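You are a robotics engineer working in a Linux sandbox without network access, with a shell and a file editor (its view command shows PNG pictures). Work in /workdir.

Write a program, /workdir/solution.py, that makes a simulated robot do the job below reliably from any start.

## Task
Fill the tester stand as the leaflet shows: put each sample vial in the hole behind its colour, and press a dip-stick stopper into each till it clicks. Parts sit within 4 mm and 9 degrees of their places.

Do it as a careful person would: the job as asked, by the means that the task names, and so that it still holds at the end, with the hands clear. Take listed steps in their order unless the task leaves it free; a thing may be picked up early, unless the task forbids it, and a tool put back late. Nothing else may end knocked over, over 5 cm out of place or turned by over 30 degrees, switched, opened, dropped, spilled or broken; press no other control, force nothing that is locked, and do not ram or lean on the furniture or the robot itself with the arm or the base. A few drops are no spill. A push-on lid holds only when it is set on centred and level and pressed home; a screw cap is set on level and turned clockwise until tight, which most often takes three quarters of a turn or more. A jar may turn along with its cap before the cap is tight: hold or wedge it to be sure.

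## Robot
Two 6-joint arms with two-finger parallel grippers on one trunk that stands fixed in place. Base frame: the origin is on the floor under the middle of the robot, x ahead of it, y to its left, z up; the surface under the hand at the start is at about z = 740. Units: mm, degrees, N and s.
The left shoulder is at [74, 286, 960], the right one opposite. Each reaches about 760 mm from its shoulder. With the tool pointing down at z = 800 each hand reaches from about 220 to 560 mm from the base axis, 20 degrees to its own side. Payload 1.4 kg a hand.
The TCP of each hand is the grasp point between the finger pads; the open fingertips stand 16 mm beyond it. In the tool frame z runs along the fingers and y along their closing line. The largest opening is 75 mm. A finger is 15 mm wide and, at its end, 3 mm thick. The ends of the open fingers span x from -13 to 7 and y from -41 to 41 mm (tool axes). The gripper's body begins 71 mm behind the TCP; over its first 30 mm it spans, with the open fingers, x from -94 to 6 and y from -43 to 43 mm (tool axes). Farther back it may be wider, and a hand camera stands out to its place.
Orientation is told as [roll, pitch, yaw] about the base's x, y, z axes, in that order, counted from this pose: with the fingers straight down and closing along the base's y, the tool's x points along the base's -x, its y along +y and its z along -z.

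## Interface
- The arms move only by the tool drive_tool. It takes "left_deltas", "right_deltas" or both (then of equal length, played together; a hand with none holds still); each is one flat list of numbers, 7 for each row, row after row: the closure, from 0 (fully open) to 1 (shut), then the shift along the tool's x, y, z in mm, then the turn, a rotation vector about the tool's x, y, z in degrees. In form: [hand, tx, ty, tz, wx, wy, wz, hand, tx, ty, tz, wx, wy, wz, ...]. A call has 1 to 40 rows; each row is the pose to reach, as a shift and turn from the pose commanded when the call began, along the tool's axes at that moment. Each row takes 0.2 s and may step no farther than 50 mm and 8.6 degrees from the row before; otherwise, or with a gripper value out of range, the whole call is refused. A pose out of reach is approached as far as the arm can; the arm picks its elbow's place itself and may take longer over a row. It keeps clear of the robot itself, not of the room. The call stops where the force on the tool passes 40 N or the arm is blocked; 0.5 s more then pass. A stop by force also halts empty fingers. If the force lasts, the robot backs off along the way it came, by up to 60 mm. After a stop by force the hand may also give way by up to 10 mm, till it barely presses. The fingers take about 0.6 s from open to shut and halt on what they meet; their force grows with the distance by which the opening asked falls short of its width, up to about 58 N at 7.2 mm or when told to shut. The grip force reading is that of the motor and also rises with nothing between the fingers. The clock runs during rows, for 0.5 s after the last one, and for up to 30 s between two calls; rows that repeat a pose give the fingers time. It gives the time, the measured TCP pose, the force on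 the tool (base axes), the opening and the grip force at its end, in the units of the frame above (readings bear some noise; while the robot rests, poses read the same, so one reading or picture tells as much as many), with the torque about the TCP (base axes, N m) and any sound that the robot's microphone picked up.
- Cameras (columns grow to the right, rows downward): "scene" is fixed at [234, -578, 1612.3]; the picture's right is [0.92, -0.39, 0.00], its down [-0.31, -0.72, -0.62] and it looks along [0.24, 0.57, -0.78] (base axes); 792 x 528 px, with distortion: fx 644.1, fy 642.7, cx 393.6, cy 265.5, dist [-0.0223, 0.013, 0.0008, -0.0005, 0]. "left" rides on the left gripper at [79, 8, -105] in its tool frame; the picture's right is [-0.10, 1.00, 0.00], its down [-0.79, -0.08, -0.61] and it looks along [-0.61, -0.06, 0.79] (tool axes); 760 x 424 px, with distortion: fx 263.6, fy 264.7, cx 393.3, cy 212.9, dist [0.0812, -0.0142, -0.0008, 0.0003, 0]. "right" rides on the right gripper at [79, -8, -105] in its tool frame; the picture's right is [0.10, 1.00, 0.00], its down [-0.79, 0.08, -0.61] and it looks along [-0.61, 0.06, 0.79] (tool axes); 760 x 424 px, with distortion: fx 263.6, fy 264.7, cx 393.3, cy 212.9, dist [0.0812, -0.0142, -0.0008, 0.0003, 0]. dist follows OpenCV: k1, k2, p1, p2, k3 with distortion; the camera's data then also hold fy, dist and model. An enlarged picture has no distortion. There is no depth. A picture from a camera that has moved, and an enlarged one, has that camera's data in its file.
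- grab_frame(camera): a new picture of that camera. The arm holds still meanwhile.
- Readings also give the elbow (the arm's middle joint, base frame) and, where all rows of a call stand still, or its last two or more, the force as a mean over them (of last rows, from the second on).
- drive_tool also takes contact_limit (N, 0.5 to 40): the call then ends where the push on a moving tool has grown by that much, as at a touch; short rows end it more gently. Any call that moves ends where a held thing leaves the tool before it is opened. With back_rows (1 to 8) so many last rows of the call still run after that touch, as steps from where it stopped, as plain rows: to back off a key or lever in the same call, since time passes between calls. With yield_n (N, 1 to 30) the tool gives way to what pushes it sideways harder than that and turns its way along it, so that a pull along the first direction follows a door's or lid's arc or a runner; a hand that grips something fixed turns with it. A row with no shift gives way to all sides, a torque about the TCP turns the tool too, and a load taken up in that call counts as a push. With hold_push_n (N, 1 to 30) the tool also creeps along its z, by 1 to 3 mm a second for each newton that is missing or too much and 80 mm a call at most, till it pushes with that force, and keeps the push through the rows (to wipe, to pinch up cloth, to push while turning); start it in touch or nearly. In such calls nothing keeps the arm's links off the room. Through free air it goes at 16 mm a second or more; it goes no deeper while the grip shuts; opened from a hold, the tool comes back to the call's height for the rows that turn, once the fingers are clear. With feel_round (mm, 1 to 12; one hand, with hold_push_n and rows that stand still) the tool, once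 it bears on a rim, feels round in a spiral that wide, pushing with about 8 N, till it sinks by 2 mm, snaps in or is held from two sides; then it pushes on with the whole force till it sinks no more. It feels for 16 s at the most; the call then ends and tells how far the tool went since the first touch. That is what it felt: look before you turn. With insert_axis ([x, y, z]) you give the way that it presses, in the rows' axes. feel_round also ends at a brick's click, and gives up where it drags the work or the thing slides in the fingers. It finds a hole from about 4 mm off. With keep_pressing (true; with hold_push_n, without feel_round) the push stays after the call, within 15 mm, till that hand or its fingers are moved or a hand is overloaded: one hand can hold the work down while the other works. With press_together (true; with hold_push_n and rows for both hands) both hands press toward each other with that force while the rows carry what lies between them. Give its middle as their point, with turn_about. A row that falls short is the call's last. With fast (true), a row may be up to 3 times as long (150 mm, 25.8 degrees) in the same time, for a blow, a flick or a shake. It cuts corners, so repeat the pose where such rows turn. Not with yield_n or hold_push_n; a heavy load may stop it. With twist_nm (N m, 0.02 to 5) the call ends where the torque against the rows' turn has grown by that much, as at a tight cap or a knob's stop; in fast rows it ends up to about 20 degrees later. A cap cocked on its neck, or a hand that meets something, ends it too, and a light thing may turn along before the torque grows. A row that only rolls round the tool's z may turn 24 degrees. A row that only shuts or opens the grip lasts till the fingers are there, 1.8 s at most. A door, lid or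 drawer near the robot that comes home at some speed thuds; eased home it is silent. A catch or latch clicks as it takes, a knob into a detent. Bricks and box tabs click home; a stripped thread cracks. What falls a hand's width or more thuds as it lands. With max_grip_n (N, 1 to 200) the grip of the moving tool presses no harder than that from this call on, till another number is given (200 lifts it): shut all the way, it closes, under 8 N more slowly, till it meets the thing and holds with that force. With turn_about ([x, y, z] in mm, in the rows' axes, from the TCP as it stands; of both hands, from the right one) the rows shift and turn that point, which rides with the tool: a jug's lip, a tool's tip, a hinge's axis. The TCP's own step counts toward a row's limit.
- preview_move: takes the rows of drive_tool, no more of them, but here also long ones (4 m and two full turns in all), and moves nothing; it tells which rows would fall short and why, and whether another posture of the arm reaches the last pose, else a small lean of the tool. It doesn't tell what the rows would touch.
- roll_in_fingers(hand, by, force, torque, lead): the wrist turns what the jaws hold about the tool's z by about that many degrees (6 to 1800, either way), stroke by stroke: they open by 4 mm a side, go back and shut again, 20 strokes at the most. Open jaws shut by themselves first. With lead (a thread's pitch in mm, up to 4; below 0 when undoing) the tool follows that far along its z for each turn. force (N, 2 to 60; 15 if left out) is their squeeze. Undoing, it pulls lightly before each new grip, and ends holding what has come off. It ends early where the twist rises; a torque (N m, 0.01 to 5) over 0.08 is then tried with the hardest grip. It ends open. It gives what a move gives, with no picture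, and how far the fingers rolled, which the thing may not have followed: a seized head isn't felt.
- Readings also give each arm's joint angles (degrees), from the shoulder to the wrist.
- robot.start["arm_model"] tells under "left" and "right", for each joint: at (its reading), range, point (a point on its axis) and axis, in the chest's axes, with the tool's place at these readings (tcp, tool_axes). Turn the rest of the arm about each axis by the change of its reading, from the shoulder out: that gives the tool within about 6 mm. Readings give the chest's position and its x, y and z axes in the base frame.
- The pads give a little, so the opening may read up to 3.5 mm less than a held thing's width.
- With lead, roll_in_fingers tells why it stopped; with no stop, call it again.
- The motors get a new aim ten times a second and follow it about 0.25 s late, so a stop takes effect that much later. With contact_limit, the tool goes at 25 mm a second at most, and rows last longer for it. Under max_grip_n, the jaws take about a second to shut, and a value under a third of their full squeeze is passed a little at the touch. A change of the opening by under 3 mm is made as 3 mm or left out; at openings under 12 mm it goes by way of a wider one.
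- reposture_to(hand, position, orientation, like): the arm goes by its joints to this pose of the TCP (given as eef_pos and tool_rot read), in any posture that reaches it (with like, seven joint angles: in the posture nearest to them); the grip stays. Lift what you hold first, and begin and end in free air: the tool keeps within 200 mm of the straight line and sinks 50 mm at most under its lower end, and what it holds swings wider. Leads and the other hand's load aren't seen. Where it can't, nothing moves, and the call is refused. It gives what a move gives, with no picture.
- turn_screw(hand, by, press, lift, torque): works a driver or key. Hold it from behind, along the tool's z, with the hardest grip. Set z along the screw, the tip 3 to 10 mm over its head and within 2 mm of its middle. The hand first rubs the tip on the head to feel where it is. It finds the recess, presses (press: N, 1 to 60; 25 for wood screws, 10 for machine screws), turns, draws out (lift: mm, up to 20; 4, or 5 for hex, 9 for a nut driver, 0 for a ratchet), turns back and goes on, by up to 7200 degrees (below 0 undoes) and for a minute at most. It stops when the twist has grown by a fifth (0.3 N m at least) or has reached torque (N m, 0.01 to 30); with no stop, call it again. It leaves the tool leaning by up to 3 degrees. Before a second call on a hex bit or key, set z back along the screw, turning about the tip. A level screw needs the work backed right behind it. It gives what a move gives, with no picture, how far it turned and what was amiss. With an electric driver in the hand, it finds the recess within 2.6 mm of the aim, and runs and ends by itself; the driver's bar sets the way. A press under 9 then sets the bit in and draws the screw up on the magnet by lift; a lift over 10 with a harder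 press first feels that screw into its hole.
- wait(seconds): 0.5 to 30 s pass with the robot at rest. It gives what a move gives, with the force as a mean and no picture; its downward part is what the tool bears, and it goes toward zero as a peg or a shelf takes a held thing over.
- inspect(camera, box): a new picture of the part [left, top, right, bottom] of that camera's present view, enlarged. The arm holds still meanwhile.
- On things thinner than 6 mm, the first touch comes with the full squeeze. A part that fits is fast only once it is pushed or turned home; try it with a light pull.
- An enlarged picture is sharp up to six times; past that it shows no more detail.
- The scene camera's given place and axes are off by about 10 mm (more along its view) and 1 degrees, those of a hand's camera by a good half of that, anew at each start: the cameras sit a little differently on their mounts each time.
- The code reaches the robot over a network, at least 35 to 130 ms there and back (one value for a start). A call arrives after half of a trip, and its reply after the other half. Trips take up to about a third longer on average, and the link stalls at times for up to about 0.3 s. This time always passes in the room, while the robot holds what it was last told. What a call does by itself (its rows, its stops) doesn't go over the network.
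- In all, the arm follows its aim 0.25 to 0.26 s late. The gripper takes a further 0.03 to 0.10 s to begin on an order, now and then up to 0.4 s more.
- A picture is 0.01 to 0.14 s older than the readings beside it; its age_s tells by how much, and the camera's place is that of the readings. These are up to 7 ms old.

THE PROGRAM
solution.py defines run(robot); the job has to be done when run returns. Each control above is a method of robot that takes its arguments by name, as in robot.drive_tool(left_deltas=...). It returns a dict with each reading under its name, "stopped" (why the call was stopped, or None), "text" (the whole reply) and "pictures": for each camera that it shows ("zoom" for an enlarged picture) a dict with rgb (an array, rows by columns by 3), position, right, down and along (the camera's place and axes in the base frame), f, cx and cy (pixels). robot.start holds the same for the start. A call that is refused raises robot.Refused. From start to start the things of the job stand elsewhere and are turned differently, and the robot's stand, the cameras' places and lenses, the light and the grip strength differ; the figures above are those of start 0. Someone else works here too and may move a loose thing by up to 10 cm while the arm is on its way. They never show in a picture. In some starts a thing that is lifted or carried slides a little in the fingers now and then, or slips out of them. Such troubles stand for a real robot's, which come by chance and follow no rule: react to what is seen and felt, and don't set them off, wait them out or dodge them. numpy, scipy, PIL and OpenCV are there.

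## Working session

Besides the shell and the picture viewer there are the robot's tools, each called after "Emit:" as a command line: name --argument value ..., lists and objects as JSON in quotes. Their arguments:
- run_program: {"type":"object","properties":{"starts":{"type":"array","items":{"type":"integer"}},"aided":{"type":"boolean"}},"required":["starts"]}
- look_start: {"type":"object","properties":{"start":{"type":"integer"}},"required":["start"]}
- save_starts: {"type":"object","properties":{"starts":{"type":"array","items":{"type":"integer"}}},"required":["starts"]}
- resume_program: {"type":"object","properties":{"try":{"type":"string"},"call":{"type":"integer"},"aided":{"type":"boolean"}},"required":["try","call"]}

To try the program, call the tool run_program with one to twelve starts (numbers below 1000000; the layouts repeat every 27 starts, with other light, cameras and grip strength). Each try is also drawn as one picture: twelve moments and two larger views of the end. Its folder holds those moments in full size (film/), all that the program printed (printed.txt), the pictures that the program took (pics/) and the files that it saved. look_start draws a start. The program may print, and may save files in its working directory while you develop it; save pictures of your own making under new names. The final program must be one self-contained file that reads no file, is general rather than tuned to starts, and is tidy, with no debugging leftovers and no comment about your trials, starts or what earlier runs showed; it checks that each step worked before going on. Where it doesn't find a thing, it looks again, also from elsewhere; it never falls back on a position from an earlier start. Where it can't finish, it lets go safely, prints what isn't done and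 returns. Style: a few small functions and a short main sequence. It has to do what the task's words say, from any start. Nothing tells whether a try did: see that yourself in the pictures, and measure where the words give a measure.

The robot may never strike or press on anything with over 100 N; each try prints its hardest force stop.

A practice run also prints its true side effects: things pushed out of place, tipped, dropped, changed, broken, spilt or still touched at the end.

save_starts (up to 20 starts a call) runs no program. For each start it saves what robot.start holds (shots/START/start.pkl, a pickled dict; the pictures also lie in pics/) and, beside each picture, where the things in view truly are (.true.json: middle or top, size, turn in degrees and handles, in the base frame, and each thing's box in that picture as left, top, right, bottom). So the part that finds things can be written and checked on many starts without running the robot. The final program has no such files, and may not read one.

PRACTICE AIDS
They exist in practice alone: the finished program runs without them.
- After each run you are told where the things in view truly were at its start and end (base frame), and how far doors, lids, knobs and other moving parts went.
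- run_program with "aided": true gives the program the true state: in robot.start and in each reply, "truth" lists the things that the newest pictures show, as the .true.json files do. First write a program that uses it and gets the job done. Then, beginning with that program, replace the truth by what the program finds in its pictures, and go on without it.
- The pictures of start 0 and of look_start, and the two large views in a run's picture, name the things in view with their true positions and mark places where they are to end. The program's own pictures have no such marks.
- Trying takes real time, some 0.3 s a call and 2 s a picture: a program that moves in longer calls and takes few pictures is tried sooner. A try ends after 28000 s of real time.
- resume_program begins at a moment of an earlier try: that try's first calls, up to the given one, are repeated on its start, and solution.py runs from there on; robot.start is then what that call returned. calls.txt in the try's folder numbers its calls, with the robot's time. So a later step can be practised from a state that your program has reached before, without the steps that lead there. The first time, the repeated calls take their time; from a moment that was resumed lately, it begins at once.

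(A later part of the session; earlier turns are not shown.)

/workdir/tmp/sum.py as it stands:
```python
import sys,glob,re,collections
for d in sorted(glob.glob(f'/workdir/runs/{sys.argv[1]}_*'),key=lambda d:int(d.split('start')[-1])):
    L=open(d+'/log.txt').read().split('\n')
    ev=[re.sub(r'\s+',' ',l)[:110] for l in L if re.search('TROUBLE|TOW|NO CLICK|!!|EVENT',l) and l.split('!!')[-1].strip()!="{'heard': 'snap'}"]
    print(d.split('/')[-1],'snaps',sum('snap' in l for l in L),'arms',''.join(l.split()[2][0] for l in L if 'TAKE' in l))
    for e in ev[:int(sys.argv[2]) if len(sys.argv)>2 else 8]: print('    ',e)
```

Emit:
run_program --starts '[2,6,10,11,13,14]' --aided true

```text
start 2: the program ran to its end; ended at 238 s after 231 calls; force stops 0; side effects: tester pink is still touched; picture: runs/015_start2/film.png
truly, at the start (base frame, mm): marble tester stand middle [518.0, 64.0, 753.0], turned -27.0 degrees; pink sample vial middle [605.0, 252.0, 768.0], turned -99.0 degrees; green sample vial middle [562.0, 220.0, 768.0], turned -99.0 degrees; yellow sample vial middle [611.0, 289.0, 768.0], turned -99.0 degrees; purple sample vial middle [573.0, 295.0, 768.0], turned -99.0 degrees; orange sample vial middle [599.0, 214.0, 768.0], turned -99.0 degrees; blue sample vial middle [567.0, 258.0, 768.0], turned -99.0 degrees; dip-stick stopper middle [521.0, -65.0, 772.0], turned -107.0 degrees; dip-stick stopper middle [510.0, -101.0, 772.0], turned -107.0 degrees; dip-stick stopper middle [500.0, -138.0, 772.0], turned -107.0 degrees; dip-stick stopper middle [558.0, -75.0, 772.0], turned -107.0 degrees; dip-stick stopper middle [547.0, -112.0, 772.0], turned -107.0 degrees; dip-stick stopper middle [536.0, -148.0, 772.0], turned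 -107.0 degrees; yellow roll-on bottle middle [545.0, -410.0, 773.0], turned -90.0 degrees; purple roll-on bottle middle [545.0, -354.0, 773.0], turned -90.0 degrees; vial block middle [586.0, 255.0, 748.0], turned -99.0 degrees
truly, at the end (base frame, mm): marble tester stand middle [518.0, 64.0, 753.0], turned -27.0 degrees; pink sample vial middle [329.0, 144.0, 946.0], turned -123.0 degrees; green sample vial middle [477.0, 97.0, 771.0], turned -112.0 degrees; yellow sample vial middle [508.0, 81.0, 771.0], turned -125.0 degrees; purple sample vial middle [537.0, 65.0, 771.0], turned -127.0 degrees; orange sample vial middle [568.0, 50.0, 771.0], turned -117.0 degrees; blue sample vial middle [598.0, 34.0, 771.0], turned -120.0 degrees; dip-stick stopper middle [521.0, -65.0, 772.0], turned -107.0 degrees; dip-stick stopper middle [510.0, -101.0, 772.0], turned -107.0 degrees; dip-stick stopper middle [500.0, -138.0, 772.0], turned -107.0 degrees; dip-stick stopper middle [558.0, -75.0, 772.0], turned -107.0 degrees; dip-stick stopper middle [547.0, -112.0, 772.0], turned -107.0 degrees; dip-stick stopper middle [536.0, -148.0, 772.0], turned -107.0 degrees; purple roll-on bottle middle [545.0, -354.0, 773.0], turned -90.0 degrees; yellow roll-on bottle middle [545.0, -410.0, 773.0], turned -90.0 degrees; blue roll-on bottle middle [545.0, -298.0, 773.0], turned -90.0 degrees
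Not done: the pink vial
CRASH AssertionError()

start 6: the program ran to its end; ended at 479 s after 441 calls; force stops 0; side effects: none; picture: runs/015_start6/film.png
truly, at the start (base frame, mm): marble tester stand middle [678.0, 77.0, 753.0], turned -22.0 degrees; pink sample vial middle [579.0, 273.0, 768.0], turned -96.0 degrees; green sample vial middle [537.0, 239.0, 768.0], turned -96.0 degrees; yellow sample vial middle [583.0, 310.0, 768.0], turned -96.0 degrees; purple sample vial middle [545.0, 314.0, 768.0], turned -96.0 degrees; orange sample vial middle [575.0, 235.0, 768.0], turned -96.0 degrees; blue sample vial middle [541.0, 277.0, 768.0], turned -96.0 degrees; dip-stick stopper middle [519.0, -71.0, 772.0], turned -110.0 degrees; dip-stick stopper middle [506.0, -107.0, 772.0], turned -110.0 degrees; dip-stick stopper middle [493.0, -143.0, 772.0], turned -110.0 degrees; dip-stick stopper middle [554.0, -84.0, 772.0], turned -110.0 degrees; dip-stick stopper middle [542.0, -120.0, 772.0], turned -110.0 degrees; dip-stick stopper middle [529.0, -156.0, 772.0], turned -110.0 degrees; yellow roll-on bottle middle [595.0, -410.0, 773.0], turned -90.0 degrees; purple roll-on bottle middle [595.0, -354.0, 773.0], turned -90.0 degrees; blue roll-on bottle middle [595.0, -298.0, 773.0], turned -90.0 degrees
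truly, at the end (base frame, mm): marble tester stand middle [589.0, 108.0, 753.0], turned -20.0 degrees; pink sample vial middle [512.0, 147.0, 771.0], turned -113.0 degrees; green sample vial middle [545.0, 136.0, 771.0], turned -104.0 degrees; yellow sample vial middle [576.0, 124.0, 771.0], turned -117.0 degrees; purple sample vial middle [609.0, 113.0, 771.0], turned -120.0 degrees; orange sample vial middle [641.0, 101.0, 771.0], turned -108.0 degrees; blue sample vial middle [673.0, 89.0, 771.0], turned -113.0 degrees; dip-stick stopper middle [673.0, 89.0, 781.0], turned -90.0 degrees; dip-stick stopper middle [641.0, 101.0, 781.0], turned -83.0 degrees; dip-stick stopper middle [609.0, 113.0, 781.0], turned -79.0 degrees; dip-stick stopper middle [576.0, 124.0, 781.0], turned -93.0 degrees; dip-stick stopper middle [545.0, 136.0, 781.0], turned -88.0 degrees; dip-stick stopper middle [512.0, 147.0, 781.0], turned -82.0 degrees; vial block middle [547.0, 277.0, 748.0], turned -96.0 degrees; purple roll-on bottle middle [595.0, -354.0, 773.0], turned -90.0 degrees; yellow roll-on bottle middle [595.0, -410.0, 773.0], turned -90.0 degrees

start 10: the program ran to its end; ended at 314 s after 298 calls; force stops 0; side effects: tester green is still touched; picture: runs/015_start10/film.png
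truly, at the start (base frame, mm): marble tester stand middle [569.0, 20.0, 753.0], turned -20.0 degrees; pink sample vial middle [452.0, 203.0, 768.0], turned -118.0 degrees; green sample vial middle [400.0, 188.0, 768.0], turned -118.0 degrees; yellow sample vial middle [470.0, 236.0, 768.0], turned -118.0 degrees; purple sample vial middle [436.0, 254.0, 768.0], turned -118.0 degrees; orange sample vial middle [433.0, 169.0, 768.0], turned -118.0 degrees; blue sample vial middle [418.0, 221.0, 768.0], turned -118.0 degrees; dip-stick stopper middle [504.0, -131.0, 772.0], turned -84.0 degrees; dip-stick stopper middle [509.0, -169.0, 772.0], turned -84.0 degrees; dip-stick stopper middle [513.0, -207.0, 772.0], turned -84.0 degrees; dip-stick stopper middle [542.0, -127.0, 772.0], turned -84.0 degrees; dip-stick stopper middle [546.0, -165.0, 772.0], turned -84.0 degrees; dip-stick stopper middle [551.0, -202.0, 772.0], turned -84.0 degrees; vial block middle [435.0, 212.0, 748.0], turned -118.0 degrees; yellow roll-on bottle middle [495.0, -410.0, 773.0], turned -90.0 degrees; purple roll-on bottle middle [495.0, -354.0, 773.0], turned -90.0 degrees
truly, at the end (base frame, mm): marble tester stand middle [550.0, 2.0, 753.0], turned -21.0 degrees; pink sample vial middle [445.0, 203.0, 768.0], turned -116.0 degrees; green sample vial middle [260.0, 37.0, 951.0], turned -149.0 degrees; yellow sample vial middle [538.0, 18.0, 771.0], turned -139.0 degrees; purple sample vial middle [569.0, 5.0, 771.0], turned -141.0 degrees; orange sample vial middle [600.0, -6.0, 771.0], turned -128.0 degrees; blue sample vial middle [632.0, -20.0, 771.0], turned -148.0 degrees; dip-stick stopper middle [504.0, -131.0, 772.0], turned -84.0 degrees; dip-stick stopper middle [509.0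, -169.0, 772.0], turned -84.0 degrees; dip-stick stopper middle [513.0, -207.0, 772.0], turned -84.0 degrees; dip-stick stopper middle [542.0, -127.0, 772.0], turned -84.0 degrees; dip-stick stopper middle [546.0, -165.0, 772.0], turned -84.0 degrees; dip-stick stopper middle [551.0, -202.0, 772.0], turned -84.0 degrees; purple roll-on bottle middle [495.0, -354.0, 773.0], turned -90.0 degrees; yellow roll-on bottle middle [495.0, -410.0, 773.0], turned -90.0 degrees; blue roll-on bottle middle [495.0, -298.0, 773.0], turned -90.0 degrees
Not done: the green vial
CRASH AssertionError()

start 11: the program ran to its end; ended at 439 s after 421 calls; force stops 0; side effects: none; picture: runs/015_start11/film.png
truly, at the start (base frame, mm): marble tester stand middle [500.0, 22.0, 753.0], turned 53.0 degrees; pink sample vial middle [563.0, 233.0, 768.0], turned -72.0 degrees; green sample vial middle [539.0, 185.0, 768.0], turned -72.0 degrees; yellow sample vial middle [552.0, 269.0, 768.0], turned -72.0 degrees; orange sample vial middle [575.0, 197.0, 768.0], turned -72.0 degrees; blue sample vial middle [527.0, 221.0, 768.0], turned -72.0 degrees; dip-stick stopper middle [469.0, -171.0, 772.0], turned -110.0 degrees; dip-stick stopper middle [456.0, -207.0, 772.0], turned -110.0 degrees; dip-stick stopper middle [443.0, -243.0, 772.0], turned -110.0 degrees; dip-stick stopper middle [505.0, -184.0, 772.0], turned -110.0 degrees; dip-stick stopper middle [492.0, -220.0, 772.0], turned -110.0 degrees; dip-stick stopper middle [479.0, -256.0, 772.0], turned -110.0 degrees; yellow roll-on bottle middle [445.0, -460.0, 773.0], turned -90.0 degrees; purple roll-on bottle middle [445.0, -404.0, 773.0], turned -90.0 degrees; blue roll-on bottle middle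 [445.0, -348.0, 773.0], turned -90.0 degrees; green roll-on bottle middle [505.0, -460.0, 773.0], turned -90.0 degrees
truly, at the end (base frame, mm): marble tester stand middle [500.0, 22.0, 753.0], turned 53.0 degrees; pink sample vial middle [442.0, -39.0, 771.0], turned -107.0 degrees; green sample vial middle [462.0, -12.0, 771.0], turned -94.0 degrees; yellow sample vial middle [483.0, 15.0, 771.0], turned -106.0 degrees; purple sample vial middle [503.0, 43.0, 771.0], turned -99.0 degrees; orange sample vial middle [523.0, 69.0, 771.0], turned -88.0 degrees; blue sample vial middle [543.0, 97.0, 771.0], turned -85.0 degrees; dip-stick stopper middle [483.0, 15.0, 781.0], turned -92.0 degrees; dip-stick stopper middle [523.0, 69.0, 781.0], turned -86.0 degrees; dip-stick stopper middle [543.0, 97.0, 781.0], turned -79.0 degrees; dip-stick stopper middle [442.0, -39.0, 781.0], turned -93.0 degrees; dip-stick stopper middle [462.0, -12.0, 781.0], turned -85.0 degrees; dip-stick stopper middle [503.0, 43.0, 781.0], turned -79.0 degrees; purple roll-on bottle middle [445.0, -404.0, 773.0], turned -90.0 degrees; blue roll-on bottle middle [445.0, -348.0, 773.0], turned -90.0 degrees; yellow roll-on bottle middle [445.0, -460.0, 773.0], turned -90.0 degrees

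start 13: the program ran to its end; ended at 461 s after 428 calls; force stops 0; side effects: none; picture: runs/015_start13/film.png
truly, at the start (base frame, mm): marble tester stand middle [530.0, -57.0, 753.0], turned -12.0 degrees; pink sample vial middle [590.0, 117.0, 768.0], turned -70.0 degrees; green sample vial middle [567.0, 68.0, 768.0], turned -70.0 degrees; yellow sample vial middle [576.0, 152.0, 768.0], turned -70.0 degrees; purple sample vial middle [541.0, 139.0, 768.0], turned -70.0 degrees; orange sample vial middle [603.0, 81.0, 768.0], turned -70.0 degrees; blue sample vial middle [554.0, 104.0, 768.0], turned -70.0 degrees; dip-stick stopper middle [461.0, -207.0, 772.0], turned -85.0 degrees; dip-stick stopper middle [465.0, -245.0, 772.0], turned -85.0 degrees; dip-stick stopper middle [468.0, -283.0, 772.0], turned -85.0 degrees; dip-stick stopper middle [499.0, -204.0, 772.0], turned -85.0 degrees; dip-stick stopper middle [503.0, -242.0, 772.0], turned -85.0 degrees; dip-stick stopper middle [506.0, -280.0, 772.0], turned -85.0 degrees; yellow roll-on bottle middle [545.0, -510.0, 773.0], turned -90.0 degrees; purple roll-on bottle middle [545.0, -454.0, 773.0], turned -90.0 degrees; blue roll-on bottle middle [545.0, -398.0, 773.0], turned -90.0 degrees
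truly, at the end (base frame, mm): marble tester stand middle [530.0, -57.0, 753.0], turned -12.0 degrees; pink sample vial middle [448.0, -31.0, 771.0], turned -91.0 degrees; green sample vial middle [482.0, -37.0, 771.0], turned -82.0 degrees; yellow sample vial middle [515.0, -44.0, 771.0], turned -90.0 degrees; purple sample vial middle [548.0, -52.0, 771.0], turned -87.0 degrees; orange sample vial middle [582.0, -58.0, 771.0], turned -81.0 degrees; blue sample vial middle [616.0, -65.0, 771.0], turned -87.0 degrees; dip-stick stopper middle [548.0, -52.0, 781.0], turned -72.0 degrees; dip-stick stopper middle [582.0, -58.0, 781.0], turned -68.0 degrees; dip-stick stopper middle [616.0, -65.0, 781.0], turned -64.0 degrees; dip-stick stopper middle [448.0, -31.0, 781.0], turned -62.0 degrees; dip-stick stopper middle [482.0, -37.0, 781.0], turned -59.0 degrees; dip-stick stopper middle [515.0, -44.0, 781.0], turned -57.0 degrees; stopper block middle [477.0, -245.0, 763.0], turned -84.0 degrees; blue roll-on bottle middle [545.0, -398.0, 773.0], turned -90.0 degrees; purple roll-on bottle middle [545.0, -454.0, 773.0], turned -90.0 degrees

start 14: the program ran to its end; ended at 22 s after 15 calls; force stops 0; side effects: none; picture: runs/015_start14/film.png
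truly, at the start (base frame, mm): marble tester stand middle [496.0, 33.0, 753.0], turned -150.0 degrees; pink sample vial middle [515.0, 245.0, 768.0], turned -99.0 degrees; green sample vial middle [471.0, 213.0, 768.0], turned -99.0 degrees; yellow sample vial middle [521.0, 282.0, 768.0], turned -99.0 degrees; purple sample vial middle [483.0, 288.0, 768.0], turned -99.0 degrees; orange sample vial middle [508.0, 207.0, 768.0], turned -99.0 degrees; blue sample vial middle [477.0, 251.0, 768.0], turned -99.0 degrees; dip-stick stopper middle [525.0, -138.0, 772.0], turned -77.0 degrees; dip-stick stopper middle [534.0, -175.0, 772.0], turned -77.0 degrees; dip-stick stopper middle [542.0, -212.0, 772.0], turned -77.0 degrees; dip-stick stopper middle [563.0, -130.0, 772.0], turned -77.0 degrees; dip-stick stopper middle [571.0, -167.0, 772.0], turned -77.0 degrees; dip-stick stopper middle [579.0, -204.0, 772.0], turned -77.0 degrees; yellow roll-on bottle middle [445.0, -410.0, 773.0], turned -90.0 degrees; purple roll-on bottle middle [445.0, -354.0, 773.0], turned -90.0 degrees; blue roll-on bottle middle [445.0, -298.0, 773.0], turned -90.0 degrees
truly, at the end (base frame, mm): marble tester stand middle [496.0, 33.0, 753.0], turned -150.0 degrees; pink sample vial middle [515.0, 245.0, 768.0], turned -99.0 degrees; green sample vial middle [471.0, 213.0, 768.0], turned -99.0 degrees; yellow sample vial middle [521.0, 282.0, 768.0], turned -99.0 degrees; purple sample vial middle [483.0, 288.0, 768.0], turned -99.0 degrees; orange sample vial middle [508.0, 207.0, 768.0], turned -99.0 degrees; blue sample vial middle [477.0, 251.0, 768.0], turned -99.0 degrees; dip-stick stopper middle [525.0, -138.0, 772.0], turned -77.0 degrees; dip-stick stopper middle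 [534.0, -175.0, 772.0], turned -77.0 degrees; dip-stick stopper middle [542.0, -212.0, 772.0], turned -77.0 degrees; dip-stick stopper middle [563.0, -130.0, 772.0], turned -77.0 degrees; dip-stick stopper middle [571.0, -167.0, 772.0], turned -77.0 degrees; dip-stick stopper middle [579.0, -204.0, 772.0], turned -77.0 degrees; blue roll-on bottle middle [445.0, -298.0, 773.0], turned -90.0 degrees; purple roll-on bottle middle [445.0, -354.0, 773.0], turned -90.0 degrees; red roll-on bottle middle [505.0, -298.0, 773.0], turned -90.0 degrees
CRASH Trouble('the right camera does not show its fingertips')
```

```bash
cd /workdir; python3 tmp/sum.py 015
```

```text
015_start2 snaps 0 arms llllll
     [201] TROUBLE the tester stand was not where it had been
     [207] TROUBLE the tester stand was not where it had been
     [213] TROUBLE the tester stand was not where it had been
     [219] TROUBLE the tester stand was not where it had been
     [225] TROUBLE the tester stand was not where it had been
     [231] TROUBLE the tester stand was not where it had been
     [231] EVENT CRASH AssertionError()
015_start6 snaps 6 arms lllllllllllr
     [24] TOW left 1 [-0.9 0.3 0. ] 110
015_start10 snaps 0 arms rllll
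     [24] TOW left 3 [-0.8 -0.6 0. ] 25
     [168] TROUBLE the tester stand was not where it had been
     [179] TROUBLE the tester stand was not where it had been
     [190] TROUBLE the tester stand was not where it had been
     [201] TROUBLE the tester stand was not where it had been
     [243] TROUBLE the tester stand was not where it had been
     [254] TROUBLE the tester stand was not where it had been
     [265] TROUBLE the tester stand was not where it had been
015_start11 snaps 6 arms llllllrrrrrr
015_start13 snaps 6 arms rlllllrrrrrr
015_start14 snaps 0 arms 
     [15] EVENT CRASH Trouble('the right camera does not show its fingertips')
```

```bash
cd /workdir && ls && cat build.sh && cat src/a_base.py src/b_vision.py
```

```text
build.sh
pics
runs
shots
solution.py
src
start0
tmp
#!/bin/bash
cd /workdir && cat src/a_base.py src/b_vision.py src/c_arm.py src/d_main.py $1 src/dbg.py > solution.py && python3 -c "import ast;ast.parse(open('solution.py').read())" && (python3 -m pyflakes solution.py 2>/dev/null; true)
"""Fill the tester stand: each vial behind its colour, then a stopper pressed into each.

Poses are 4 x 4 matrices in mm. The hand cameras measure the stand, the blocks and the
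held part against their known shapes, and every move is made relative to that.
"""
import cv2
import numpy as np
from numpy.linalg import inv, norm
from scipy.ndimage import gaussian_filter1d
from scipy.optimize import linear_sum_assignment
from scipy.spatial.transform import Rotation

TABLE = 740.0
COLOURS = ("pink", "green", "yellow", "purple", "orange", "blue")
PAINT = {
    "pink": (220, 112, 155), "green": (45, 145, 78), "yellow": (228, 200, 45),
    "purple": (128, 72, 165), "orange": (240, 125, 42), "blue": (48, 110, 195),
    "wood": (175, 135, 85), "marble": (135, 162, 140), "grey": (170, 170, 170),
    "white": (225, 225, 225), "dark": (12, 12, 12),
}
# hue, spread of the hue, least and most saturation
SHADES = {
    "pink": (336, 16, 0.3, 1), "green": (140, 22, 0.42, 1), "yellow": (51, 9, 0.55, 1),
    "purple": (276, 20, 0.3, 1), "orange": (23, 9, 0.66, 1), "blue": (214, 16, 0.42, 1),
    "wood": (33, 11, 0.3, 0.72), "marble": (135, 40, 0.08, 0.38),
}
RADIUS = 7.0                      # of a vial and of a stopper's head
VIAL_LENGTH = 46.0
BAND = (21.4, 38.5)               # a vial's coloured band, above its foot
HEAD = 11.0                       # height of a stopper's head
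STEM = 38.0                       # plug and dip stick below the head
TIP = np.array([6.3, 0.0, 15.7])  # lowest corner of the leaning fingers, tool frame
STIFFNESS = [8e4] * 4 + [1e4] * 3  # of the joints, N mm per radian
WRIST = np.array([-44.0, 0.0, -240.0])
MOST_LEAN = 44.0                  # beyond it the hand's camera comes too low
CLEAR = 878.0                     # fingertip height at which a held part passes over everything
AJAR = 30.0                       # opening that fits round one part and between its neighbours
DOWN = np.diag([-1.0, 1.0, -1.0])
AXES = np.eye(3)
UP = AXES[2]


class Trouble(Exception):
    """A step did not work."""


# ---------------------------------------------------------------- geometry

def frame(place=(0, 0, 0), axes=AXES):
    pose = np.eye(4)
    pose[:3, :3], pose[:3, 3] = axes, place
    return pose


def turn(degrees):
    return cv2.Rodrigues(np.radians(np.asarray(degrees, float)))[0]


def turn_of(axes):
    return Rotation.from_matrix(axes).as_rotvec(degrees=True)


def turn_about(point, degrees):
    axes = turn(degrees)
    return frame(point - axes @ point, axes)


def apply(pose, points):
    return np.asarray(points, float) @ pose[:3, :3].T + pose[:3, 3]


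def raised(pose, height):
    return frame(UP * height) @ pose


def heading(vector):
    return np.degrees(np.arctan2(vector[1], vector[0]))


def righting(pose):
    """The turn that sets a pose's z axis upright."""
    axis = np.cross(pose[:3, 2], UP)
    return axis / (norm(axis) + 1e-9) * np.degrees(np.arccos(np.clip(pose[2, 2], -1, 1)))


def gap(start, end):
    """The shift (mm) and the turn (degrees) from one pose to another."""
    return norm(end[:3, 3] - start[:3, 3]), norm(turn_of(end[:3, :3] @ start[:3, :3].T))


def between(start, end, share):
    axes = turn(share * turn_of(end[:3, :3] @ start[:3, :3].T)) @ start[:3, :3]
    return frame(start[:3, 3] + share * (end[:3, 3] - start[:3, 3]), axes)


# ---------------------------------------------------------------- pictures

def camera_pose(picture):
    axes = np.c_[picture["right"], picture["down"], picture["along"]]
    return frame(picture["position"], Rotation.from_matrix(axes).as_matrix())


def colour_cast(picture):
    """The tint that the camera gives to the grey table."""
    pixels = picture["rgb"][20:150, 150:600].reshape(-1, 3) + 1.0
    low, high = pixels.min(1), pixels.max(1)
    pixels = pixels[(low > 50) & (high < 250) & (low > 0.7 * high)]
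    return np.median(pixels / pixels.mean(1, keepdims=True), 0) if len(pixels) else np.ones(3)


def sample(image, pixels):
    pixels = np.asarray(pixels, np.float32)
    if pixels.ndim == 2:
        return sample(image, pixels[None])[0]
    return cv2.remap(image, pixels, None, cv2.INTER_LINEAR)


class View:
    """A picture, the camera's pose, and which pixels the fingers leave free."""

    def __init__(self, picture, cast, camera, hand, opening):
        self.rgb = (picture["rgb"] / cast).astype(np.float32)
        self.camera, self.hand = camera, hand
        self.focus = np.array([picture["f"], picture.get("fy", picture["f"])])
        self.centre = np.array([picture["cx"], picture["cy"]])
        self.distortion = picture.get("dist", np.zeros(5))
        self.free = np.zeros(self.rgb.shape[:2], np.float32)
        self.free[4:-4, 4:-4] = 1
        finger = np.array([[8, -1, 17], [-6, -1, 17], [8, 4, 17], [8, 30, -71], [-90, -1, -71]])
        for side in (-1, 1):
            corners = self.project(apply(hand, (finger + [0, opening / 2, 0]) * [1, side, 1]))
            cv2.fillConvexPoly(self.free, cv2.convexHull(corners.astype(np.int32)), 0)
        self.masks = {}
        self.hsv = cv2.split(cv2.cvtColor(cv2.GaussianBlur(self.rgb, (0, 0), 0.8), cv2.COLOR_RGB2HSV))

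    def project(self, points):
        local = apply(inv(self.camera), points)
        x, y = np.moveaxis(local[..., :2] / np.maximum(local[..., 2:], 1), -1, 0)
        k1, k2, p1, p2 = self.distortion[:4]
        r2 = np.minimum(x * x + y * y, 4)
        gain = 1 + k1 * r2 + k2 * r2 * r2
        bent = [x * gain + 2 * p1 * x * y + p2 * (r2 + 2 * x * x),
                y * gain + p1 * (r2 + 2 * y * y) + 2 * p2 * x * y]
        return np.stack(bent, -1) * self.focus + self.centre

    def eye(self, pose):
        """The camera's place in a thing's own frame."""
        return apply(inv(pose), self.camera[:3, 3])

    def mask(self, shade):
        if shade not in self.masks:
            hue, saturation, value = self.hsv
            bright = np.percentile(value[::4, ::4], 80)
            if shade == "dark":
                mask = value < 0.25 * bright
            elif shade == "white":
                mask = (saturation < 0.22) & (value > 0.5 * bright)
            elif shade == "band":
                mask = np.max([self.mask(colour) for colour in COLOURS], 0)
            else:
                middle, spread, least, most = SHADES[shade]
                mask = ((abs((hue - middle + 180) % 360 - 180) < spread) & (saturation > least)
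                        & (saturation <= most) & (value > 0.15 * bright))
            self.masks[shade] = mask * self.free
        return self.masks[shade]


# ---------------------------------------------------------------- edges and their fit
# An edge point is a row of: place, tangent, outward direction, expected change of tint.

def tint(rgb):
    rgb = np.asarray(rgb, float) + 6
    total = rgb.sum(-1, keepdims=True)
    return np.concatenate([rgb / total, np.log(total)], -1)


def contrast(inner, outer):
    step = tint(PAINT[inner]) - tint(PAINT[outer])
    step *= [0, 0, 0, 1] if "dark" in (inner, outer) else [1, 1, 1, 0]
    return step / (step @ step)


def line(start, end, outward, change, spacing=3.0):
    way = np.subtract(end, start, dtype=float)
    length = norm(way)
    steps = np.linspace(0.6 * spacing, length - 0.6 * spacing, max(2, int(length / spacing)))
    return [np.concatenate([start + way * s / length, way / length, outward, change]) for s in steps]


def arc(centre, radius, towards, rise, change, count=10):
    """The part of a level circle on the side given; rise 0 points outward, +-1 up or down."""
    edges = []
    for angle in np.radians(heading(towards) + np.linspace(-65, 65, count)):
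        out = np.array([np.cos(angle), np.sin(angle), 0])
        edges.append(np.concatenate([centre + radius * out, [-out[1], out[0], 0],
                                     UP * rise if rise else out, change]))
    return edges


def flanks(foot, radius, height, eye, change):
    """Both sides of an upright cylinder's outline."""
    sight = (eye - foot)[:2]
    edges = []
    for side in (-1, 1):
        angle = np.radians(heading(sight)) + side * np.arccos(min(1, radius / norm(sight)))
        out = np.array([np.cos(angle), np.sin(angle), 0])
        edges += line(foot + radius * out, foot + radius * out + UP * height, out, change, 1.3)
    return edges


def box_outline(size, eye, change):
    half = np.array(size) / 2
    sight = eye - UP * half[2]
    edges = []
    for k, i, j in ((0, 1, 2), (1, 2, 0), (2, 0, 1)):
        for a, b in ((-1, -1), (-1, 1), (1, -1), (1, 1)):
            if (a * sight[i] > half[i]) != (b * sight[j] > half[j]):
                out = a * AXES[i] + b * AXES[j]
                middle = UP * half[2] + out * half
                edges += line(middle - half * AXES[k], middle + half * AXES[k], out, change)
    return edges


def band_edges(foot, eye, colour):
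    low, high = foot + UP * BAND[0], foot + UP * BAND[1]
    change = contrast(colour, "grey")
    return (flanks(low, RADIUS + 0.2, BAND[1] - BAND[0], eye, change)
            + arc(low, RADIUS + 0.2, eye - foot, -1, change) + arc(high, RADIUS + 0.2, eye - foot, 1, change))


def head_edges(foot, eye):
    change = contrast("white", "wood")
    return (flanks(foot, RADIUS, HEAD, eye, change) + arc(foot, RADIUS, eye - foot, -1, change)
            + arc(foot + UP * HEAD, RADIUS, foot - eye, 1, change))


def unhidden(edges, eye, posts):
    """The edge points that none of the upright parts, given by their tops, hides."""
    edges = np.array(edges)
    sight = eye - edges[:, :3]
    flat = (sight[:, :2] ** 2).sum(1)
    keep = np.ones(len(edges), bool)
    for top in posts:
        away = top[:2] - edges[:, :2]
        share = (away * sight[:, :2]).sum(1) / flat
        miss = norm(away - share[:, None] * sight[:, :2], axis=1)
        entry = share - np.sqrt(np.maximum((RADIUS + 1) ** 2 - miss ** 2, 0) / flat)
        keep &= ~((miss < RADIUS + 1) & (entry > 0) & (edges[:, 2] + entry * sight[:, 2] < top[2] + 1))
    return edges[keep]


def find_edges(view, pose, edges, span):
    """For each edge point: its place, its normal in the picture and the way to the real edge."""
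    points = apply(pose, edges[:, :3])
    pixels = view.project(points)
    along, outward = (view.project(points + 0.1 * edges[:, k:k + 3] @ pose[:3, :3].T) - pixels for k in (3, 6))
    along /= norm(along, axis=1, keepdims=True) + 1e-9
    normal = along[:, ::-1] * [1, -1]
    normal *= np.sign((outward * normal).sum(1))[:, None]
    steps = np.arange(-int(2 * span) - 10, int(2 * span) + 11) / 2
    across = pixels[:, None] + normal[:, None] * steps[:, None]
    profile = np.mean([sample(view.rgb, across + k * along[:, None]) for k in range(-2, 3)], 0)
    rows = np.arange(len(edges))

    def fall(values):
        return -8 * gaussian_filter1d(values.sum(2), 2, axis=1, order=1, mode="nearest")

    # The tint, which shading leaves alone, picks the edge; the plain colours then place it.
    drop = fall(tint(profile) * edges[:, None, 9:])
    peak = (drop >= np.roll(drop, 1, 1)) & (drop > np.roll(drop, -1, 1)) & (drop > 0.22)
    peak &= (abs(steps) <= span) & (sample(view.free, across) > 0.5)
    best = np.where(peak, np.minimum(drop, 1) * np.exp(-0.5 * (steps / span) ** 2), -abs(steps)).argmax(1)
    found = peak[rows, best]
    drop = fall(profile * (profile[rows, best - 5] - profile[rows, best + 5])[:, None])
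    best = np.where(abs(steps - steps[best, None]) <= 1.5, drop, -np.inf).argmax(1)
    a, b, c = (drop[rows, best + k] for k in (-1, 0, 1))
    offset = steps[best] + np.clip(0.25 * (a - c) / np.minimum(a - 2 * b + c, -1e-9), -0.5, 0.5)
    return points, normal, offset, found


def fit(view, pose, model, leeway, spans=(6, 6, 3, 3, 1.5, 1), axes=AXES):
    """Move a pose till the model's edges lie on the picture's; also gives the share that do.

    leeway: how far it may plausibly shift along (mm) and turn about (degrees) the axes.
    """
    prior, moved = np.diag(1 / np.square(np.array(leeway, float))), np.zeros(6)
    edges = np.array(model(view.eye(pose)))
    for span in spans:
        scale = view.focus[0] / np.median(norm(edges[:, :3] - view.eye(pose), axis=1))
        span = max(span * scale, 2.5)
        points, normal, offset, found = find_edges(view, pose, edges, span)
        if found.sum() < 10:
            return pose, 0.0
        pixels, pivot = view.project(points), points[found].mean(0)
        ways = list(axes.T) + [np.radians(np.cross(axis, points - pivot)) for axis in axes.T]
        slope = np.stack([100 * ((view.project(points + way / 100) - pixels) * normal).sum(1) for way in ways], 1)
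        step = np.zeros(6)
        for noise in np.maximum(span * np.array([1, 0.7, 0.5, 0.35, 0.25, 0.25]), 0.6):
            weight = found / (1 + ((offset - slope @ step) / noise) ** 2) ** 2 / min(noise, 2) ** 2
            weight *= min(1, 40 / found.sum())
            step = np.linalg.solve(slope.T @ (slope * weight[:, None]) + prior,
                                   slope.T @ (weight * offset) - prior @ moved)
        moved += step
        pose = frame(axes @ step[:3]) @ turn_about(pivot, axes @ step[3:]) @ pose
    close = found & (abs(offset - slope @ step) < max(1.2, 0.6 * scale))
    return pose, close.sum() / max((sample(view.free, pixels) > 0.5).sum(), min(60, 0.5 * len(edges)))


def search(view, marks, middle, reach, count=5, cell=3.0):
    """The poses on the table where most marks (x, y, z, shade, weight) meet their shade."""
    pad, size = int(130 / cell), 2 * int(reach / cell) + 1
    ticks = (np.arange(size + 2 * pad) - pad - size // 2) * cell
    grid = np.dstack([*np.meshgrid(ticks, ticks, indexing="ij"), np.zeros((len(ticks),) * 2)]) + middle
    pixels = {z: view.project(grid + UP * z) for z in {mark[2] for mark in marks}}
    maps = {(z, shade): cv2.GaussianBlur(sample(view.mask(shade), pixels[z]), (0, 0), 0.8)
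            for z, shade in {mark[2:4] for mark in marks}}
    turns = [turn(UP * yaw) for yaw in range(0, 360, 5)]
    scores = np.zeros((len(turns), size, size), np.float32)
    for score, axes in zip(scores, turns):
        cells = np.round(np.array([mark[:2] for mark in marks]) @ axes[:2, :2].T / cell).astype(int) + pad
        for (i, j), mark in zip(cells, marks):
            score += mark[4] * maps[mark[2:4]][i:i + size, j:j + size]
    best, poses = scores.max(0), []
    for _ in range(count):
        i, j = np.unravel_index(best.argmax(), best.shape)
        poses.append(frame(grid[i + pad, j + pad], turns[scores[:, i, j].argmax()]))
        best[max(0, i - 12):i + 13, max(0, j - 12):j + 13] = -np.inf
    return poses


# ---------------------------------------------------------------- the things on the table

class Vial:
    """Heights count from its foot."""
    name, shade = "vial", "band"
    top, middle, grasp, end = VIAL_LENGTH, 32.0, 34.0, 0.0
    seat, steps = 0.0, (56, 35, 26)

    @staticmethod
    def edges(eye, shade):
        return band_edges(np.zeros(3), eye, shade)


class Stopper:
    """Heights count from the underside of its head."""
    name, shade = "stopper", "white"
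    top, middle, grasp, end = HEAD, 6.0, 1.5, -STEM
    seat, steps = VIAL_LENGTH, (59, 46, 16)

    @staticmethod
    def edges(eye, shade):
        lighter = np.array([0, 0, 0, 3.0])
        return (flanks(np.zeros(3), RADIUS, HEAD, eye, lighter) + arc(np.zeros(3), RADIUS, eye, -1, lighter)
                + flanks(-UP * STEM, 1.0, STEM - 10, eye, lighter) + arc(-UP * STEM, 0.8, eye, -1, lighter, 6))


class Stand:
    name, size = "tester stand", (216, 64, 26)
    seats = [np.array([34 * (i - 2.5), 10.0, 8.0]) for i in range(6)]

    def __init__(self):
        self.pose = None
        self.filled = set()

    def marks(self):
        marks = []
        for i, (x, y, _) in enumerate(self.seats):
            marks += [(x - 7, -18, 26, COLOURS[i], 1), (x + 7, -18, 26, COLOURS[i], 1),
                      (x + 17, y, 26, "marble", 0.3), (x, 26, 26, "marble", 0.3),
                      (x, y, 34, COLOURS[i], 1) if i in self.filled else (x, y, 26, "dark", 1)]
        return marks

    def edges(self, eye):
        edges = box_outline(self.size, eye, contrast("marble", "grey"))
        for i, seat in enumerate(self.seats):
            label, change = np.array([seat[0], -18, 26]), contrast(COLOURS[i], "marble")
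            for out, along in ((9 * AXES[1], 14.5 * AXES[0]), (14.5 * AXES[0], 9 * AXES[1])):
                for side in (out, -out):
                    edges += line(label + side - along, label + side + along, side, change)
            if i in self.filled:
                edges += band_edges(seat, eye, COLOURS[i])[::2]
            else:
                edges += arc(np.append(seat[:2], 23.8), 7.6, seat - eye, 0, contrast("dark", "marble"))
        return unhidden(edges, eye, [self.seats[i] + UP * VIAL_LENGTH for i in self.filled])


class Block:
    """A wooden block with six seats for vials or for stoppers."""

    def __init__(self, kind, height, seat_height, shades):
        self.kind, self.name, self.size, self.pose = kind, f"{kind.name} block", (110, 72, height), None
        self.seats = [np.array([38.0 * i, 19.0 * j, seat_height]) for j in (-1, 1) for i in (-1, 0, 1)]
        self.parts = dict(enumerate(shades))

    def marks(self):
        top = self.size[2]
        marks = [(*(self.seats[i] + UP * self.kind.middle), self.kind.shade, 2) for i in self.parts]
        marks += [(x, y, z, "wood", 0.5) for x in (-50, -19, 19, 50) for y in (-31, 0, 31) for z in (3, top)]
        ring = [(x, y) for x in (-50, 0, 50) for y in (-44, 44)] + [(x, y) for x in (-63, 63) for y in (-25, 25)]
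        return marks + [(x, y, z, "wood", -0.5) for x, y in ring for z in (3, top)]

    def edges(self, eye):
        edges = box_outline(self.size, eye, contrast("wood", "grey"))
        for i, shade in self.parts.items():
            edges += head_edges(self.seats[i], eye) if shade == "white" else band_edges(self.seats[i], eye, shade)
        return unhidden(edges, eye, [self.seats[i] + UP * self.kind.top for i in self.parts])

    def take_stock(self, view, pose):
        """Work out which seat each of the remaining parts stands in."""
        shades, scores = list(self.parts.values()), []
        for seat in self.seats:
            front = np.array(arc(seat + UP * self.kind.middle, RADIUS, view.eye(pose) - seat, 0, []))[2:-2, :3]
            scores.append([sample(view.mask(shade), view.project(apply(pose, front))).mean() for shade in shades])
        self.parts = {int(i): shades[j] for i, j in zip(*linear_sum_assignment(np.array(scores), maximize=True))}
```

```bash
cd /workdir && cat src/c_arm.py && cat src/dbg.py
```

```text
# ---------------------------------------------------------------- an arm

class Arm:
    """Moves one hand and looks through its camera, with the readings' errors taken out."""

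    def __init__(self, robot, side):
        self.robot, self.side, self.reply = robot, side, robot.start
        self.shoulder = np.add(robot.start["arm_model"][side]["point"][0], robot.start["chest position"])
        self.shoulder[2] = robot.start["chest position"][2]
        self.read = self.read_pose()
        self.aim = self.read.copy()
        self.closure = 0.0
        self.held = None
        self.trim = np.zeros(3)
        picture = robot.start["pictures"][side]
        self.cast = colour_cast(picture)
        self.mount = inv(self.read) @ camera_pose(picture)
        self.lens = self.mount.copy()     # the camera, as measured against the fingertips
        self.slant = np.eye(4)            # the true hand in the frame of the one that is read

    def reading(self, name):
        return np.array(self.reply[f"{self.side}_{name}"], float)

    def read_pose(self):
        axes = Rotation.from_euler("xyz", self.reading("tool_rot"), degrees=True).as_matrix()
        return frame(self.reading("eef_pos"), axes @ DOWN)

    @property
    def pose(self):
        return self.read @ self.slant

    @property
    def tip(self):
        return apply(self.pose, TIP)

    def stretch(self, point):
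        return norm((point - self.shoulder)[:2])

    def slack(self, pose):
        """How much farther the arm could stretch with the hand at this pose."""
        wrist = apply(pose @ inv(self.slant), WRIST)
        return 498 - np.hypot(self.stretch(wrist) - 20, wrist[2] - self.shoulder[2])

    def spare(self, *points, lean=MOST_LEAN):
        """The reach to spare when working over the farthest of some points."""
        return self.slack(self.over(np.append(max(points, key=self.stretch)[:2], 835), lean))

    def lean_for(self, *points):
        """The least lean of the hand with which it can work over all these points."""
        return next((lean for lean in range(25, 48) if self.spare(*points, lean=lean) > 0), 48)

    def facing(self, point):
        """An upright pose at a point, its x axis pointing away from the shoulder."""
        return frame(point, turn(UP * heading(point - self.shoulder)))

    def over(self, point, lean):
        """The hand's pose with the fingertips at a point, leaning away from the shoulder."""
        return self.facing(point) @ frame(axes=turn([0, -lean, 0]) @ DOWN) @ frame(-TIP)

    def drive(self, poses, **options):
        """Send the hand through poses as they are read, a row or more to each."""
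        path = []
        for start, end in zip([self.aim] + poses, poses):
            count = 1 + int(max(np.divide(gap(start, end), (45, 8))))
            path += [between(start, end, (k + 1) / count) for k in range(count)]
        while path:
            steps = [inv(self.aim) @ pose for pose in path[:40]]
            rows = [float(x) for step in steps for x in (self.closure, *step[:3, 3], *turn_of(step[:3, :3]))]
            self.reply = self.robot.drive_tool(**{f"{self.side}_deltas": rows}, **options)
            self.read, self.aim, path = self.read_pose(), path[:40][-1], path[40:]
            if self.reply["stopped"] or "out of reach" in self.reply["text"]:
                self.aim, path = self.read, []

    def move(self, goal, pace=28.0):
        """Go straight to a pose, easing in and out; pace is the mean step of a row in mm."""
        tip = apply(goal, TIP)
        for _ in range(15):
            if self.slack(goal) < -3:
                goal = turn_about(tip, -self.facing(tip)[:3, 1]) @ goal
        goal = frame(self.trim) @ goal @ inv(self.slant)
        way, twist = gap(self.aim, goal)
        count = 1 + int(max(way / pace, twist / 5, np.sqrt(way) / 2))
        shares = [s * s * (3 - 2 * s) for s in np.arange(1, count + 1) / count] + [1]
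        self.drive([between(self.aim, goal, share) for share in shares])

    def ease(self, goal):
        """Go slowly to a pose in free air, and learn what the soft joints fall short by."""
        self.move(goal, 12)
        self.trim = 0.9 * self.trim + 0.3 * np.clip(apply(goal, TIP) - self.tip, -4, 4)

    def rise(self):
        for height in (CLEAR - 38, CLEAR):
            if self.tip[2] < height - 14:
                self.move(raised(self.pose, height - self.tip[2]), 10)

    def park(self):
        self.rise()
        rest = self.shoulder + [230, self.shoulder[1] / 4, -10]
        if norm(self.tip - rest) > 40:
            self.move(self.over(rest, 5))

    def straining(self, pose, force):
        """The aim at which the soft joints push with a force while the hand is held at a pose."""
        model = self.robot.start["arm_model"][self.side]
        tip, chain, bend = apply(self.read, TIP), frame(self.reply["chest position"]), np.eye(4)
        for point, axis, at, angle, stiffness in zip(model["point"], model["axis"], model["at"],
                                                     self.reading("joint angles"), STIFFNESS):
            pivot, way = apply(chain, point), chain[:3, :3] @ axis
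            bend = bend @ turn_about(pivot, way * np.degrees(way @ np.cross(tip - pivot, force) / stiffness))
            chain = chain @ turn_about(np.array(point), np.multiply(axis, angle - at))
        return pose @ inv(self.read) @ bend @ self.read

    def grip(self, opening, **options):
        self.closure = 1 - opening / 75
        self.drive([self.aim] * 3, **options)

    def look(self, point=None, zoom=1.0):
        """A view of the hand's camera: all of it, or enlarged round a point."""
        if point is None:
            picture = self.robot.grab_frame(camera=self.side)["pictures"][self.side]
        else:
            whole = self.robot.start["pictures"][self.side]
            size = np.array(whole["rgb"].shape[1::-1])
            local = apply(inv(self.pose @ self.lens), point)
            pixel = local[:2] / max(local[2], 1) * whole["f"] + [whole["cx"], whole["cy"]]
            corner = np.clip(pixel - size / zoom / 2, 0, size - size / zoom)
            box = [int(x) for x in (*corner, *(corner + size / zoom))]
            picture = self.robot.inspect(camera=self.side, box=box)["pictures"]["zoom"]
        self.read = camera_pose(picture) @ inv(self.mount)
        return View(picture, self.cast, self.pose @ self.lens, self.pose, self.reading("width"))

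    def measure_lens(self):
        """Find the camera's true place from the two open fingertips; tells if they were seen."""
        view = self.look(apply(self.pose, TIP), 2.6)
        sight = TIP - self.lens[:3, 3]
        onward = np.cross(AXES[1], sight) / norm(sight[::2])
        ys, steps = np.arange(-65, 65, 0.1), np.arange(-35, 25, 0.1)
        plane = TIP + ys[None, :, None] * AXES[1] + steps[:, None, None] * onward
        grey = sample(view.hsv[2], view.project(apply(view.hand, plane)))
        dark = (grey < np.mean(np.percentile(grey[grey > 0], [5, 70]))) & (grey > 0)
        labels = cv2.connectedComponents(cv2.morphologyEx(np.uint8(dark), cv2.MORPH_OPEN, np.ones((9, 9))))[1]
        tips = []
        for half in (ys < 0, ys > 0):
            rows, columns = np.nonzero(labels == 1 + np.bincount(labels[:120, half].ravel(), minlength=2)[1:].argmax())
            if not len(rows) or not 15 < np.ptp(columns[rows > rows.max() - 15]) < 60:
                return False
            tips.append((ys[columns[rows > rows.max() - 8]].mean(), steps[rows.max()]))
        (y, step), (apart, skew) = np.mean(tips, 0), np.subtract(tips[1], tips[0])
        if abs(skew) > 3 or not 60 < apart < 100:
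            return False
        self.lens[:3, 3] = TIP - (sight + y * AXES[1] + step * onward) * (self.reading("width") + 3.2) / apart
        return True

    def level(self, pose, gain=1.0):
        """Learn the hand's slant from a thing that stands level; gives its corrected pose."""
        change = turn_about(self.pose[:3, 3], gain * righting(pose))
        self.slant = inv(self.read) @ change @ self.pose
        return change @ pose



# ---- development logging
import pickle as _pk
np.set_printoptions(precision=1, suppress=True, linewidth=200)
_LOG = []
_HELD = []
_N = [0]
_T = [None]
def note(*a):
    with open('log.txt', 'a') as f: print(f'[{_N[0]}]', *a, file=f)
class _Spy:
    def __init__(s, r): s._r = r; s.start = r.start; s.Refused = r.Refused
    def __getattr__(s, k):
        def f(**kw):
            _N[0] += 1
            r = getattr(s._r, k)(**kw)
            if r.get('truth'): _T[0] = r['truth']
            _LOG.append((_N[0], k, kw, {a: b for a, b in r.items() if a != 'pictures'}))
            extra = {a: b for a, b in r.items() if k == 'drive_tool' and b and not a.startswith(('left', 'right', 'chest', 'stops', 'stopped in')) and a not in ('text', 'clock', 'truth', 'pictures')}
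            if extra: note('   !!', extra)
            return r
        return f
_vi = View.__init__
_VIEWS = {}
def _vinit(self, picture, cast, camera, hand, opening):
    _vi(self, picture, cast, camera, hand, opening)
    self.n = _N[0]
    _VIEWS[_N[0]] = ({k: v for k, v in picture.items() if k != 'rgb'}, cast, camera, hand, opening)
View.__init__ = _vinit
_run = run
def run(robot):
    try: _run(_Spy(robot))
    except Exception as e:
        import traceback
        note('EVENT CRASH', repr(e)); note(traceback.format_exc()); print('CRASH', repr(e)[:80])
    finally: _pk.dump(_HELD, open('held.pkl', 'wb')); _pk.dump((_LOG, _VIEWS), open('log.pkl', 'wb'))
def truth(key, near=None):
    T = [t for t in (_T[0] or []) if key in t['name']]
    if near is not None: T = sorted(T, key=lambda t: norm(np.array(t['centre']) - near))[:1]
    return [(t['centre'], t['tilt']) for t in T]
```

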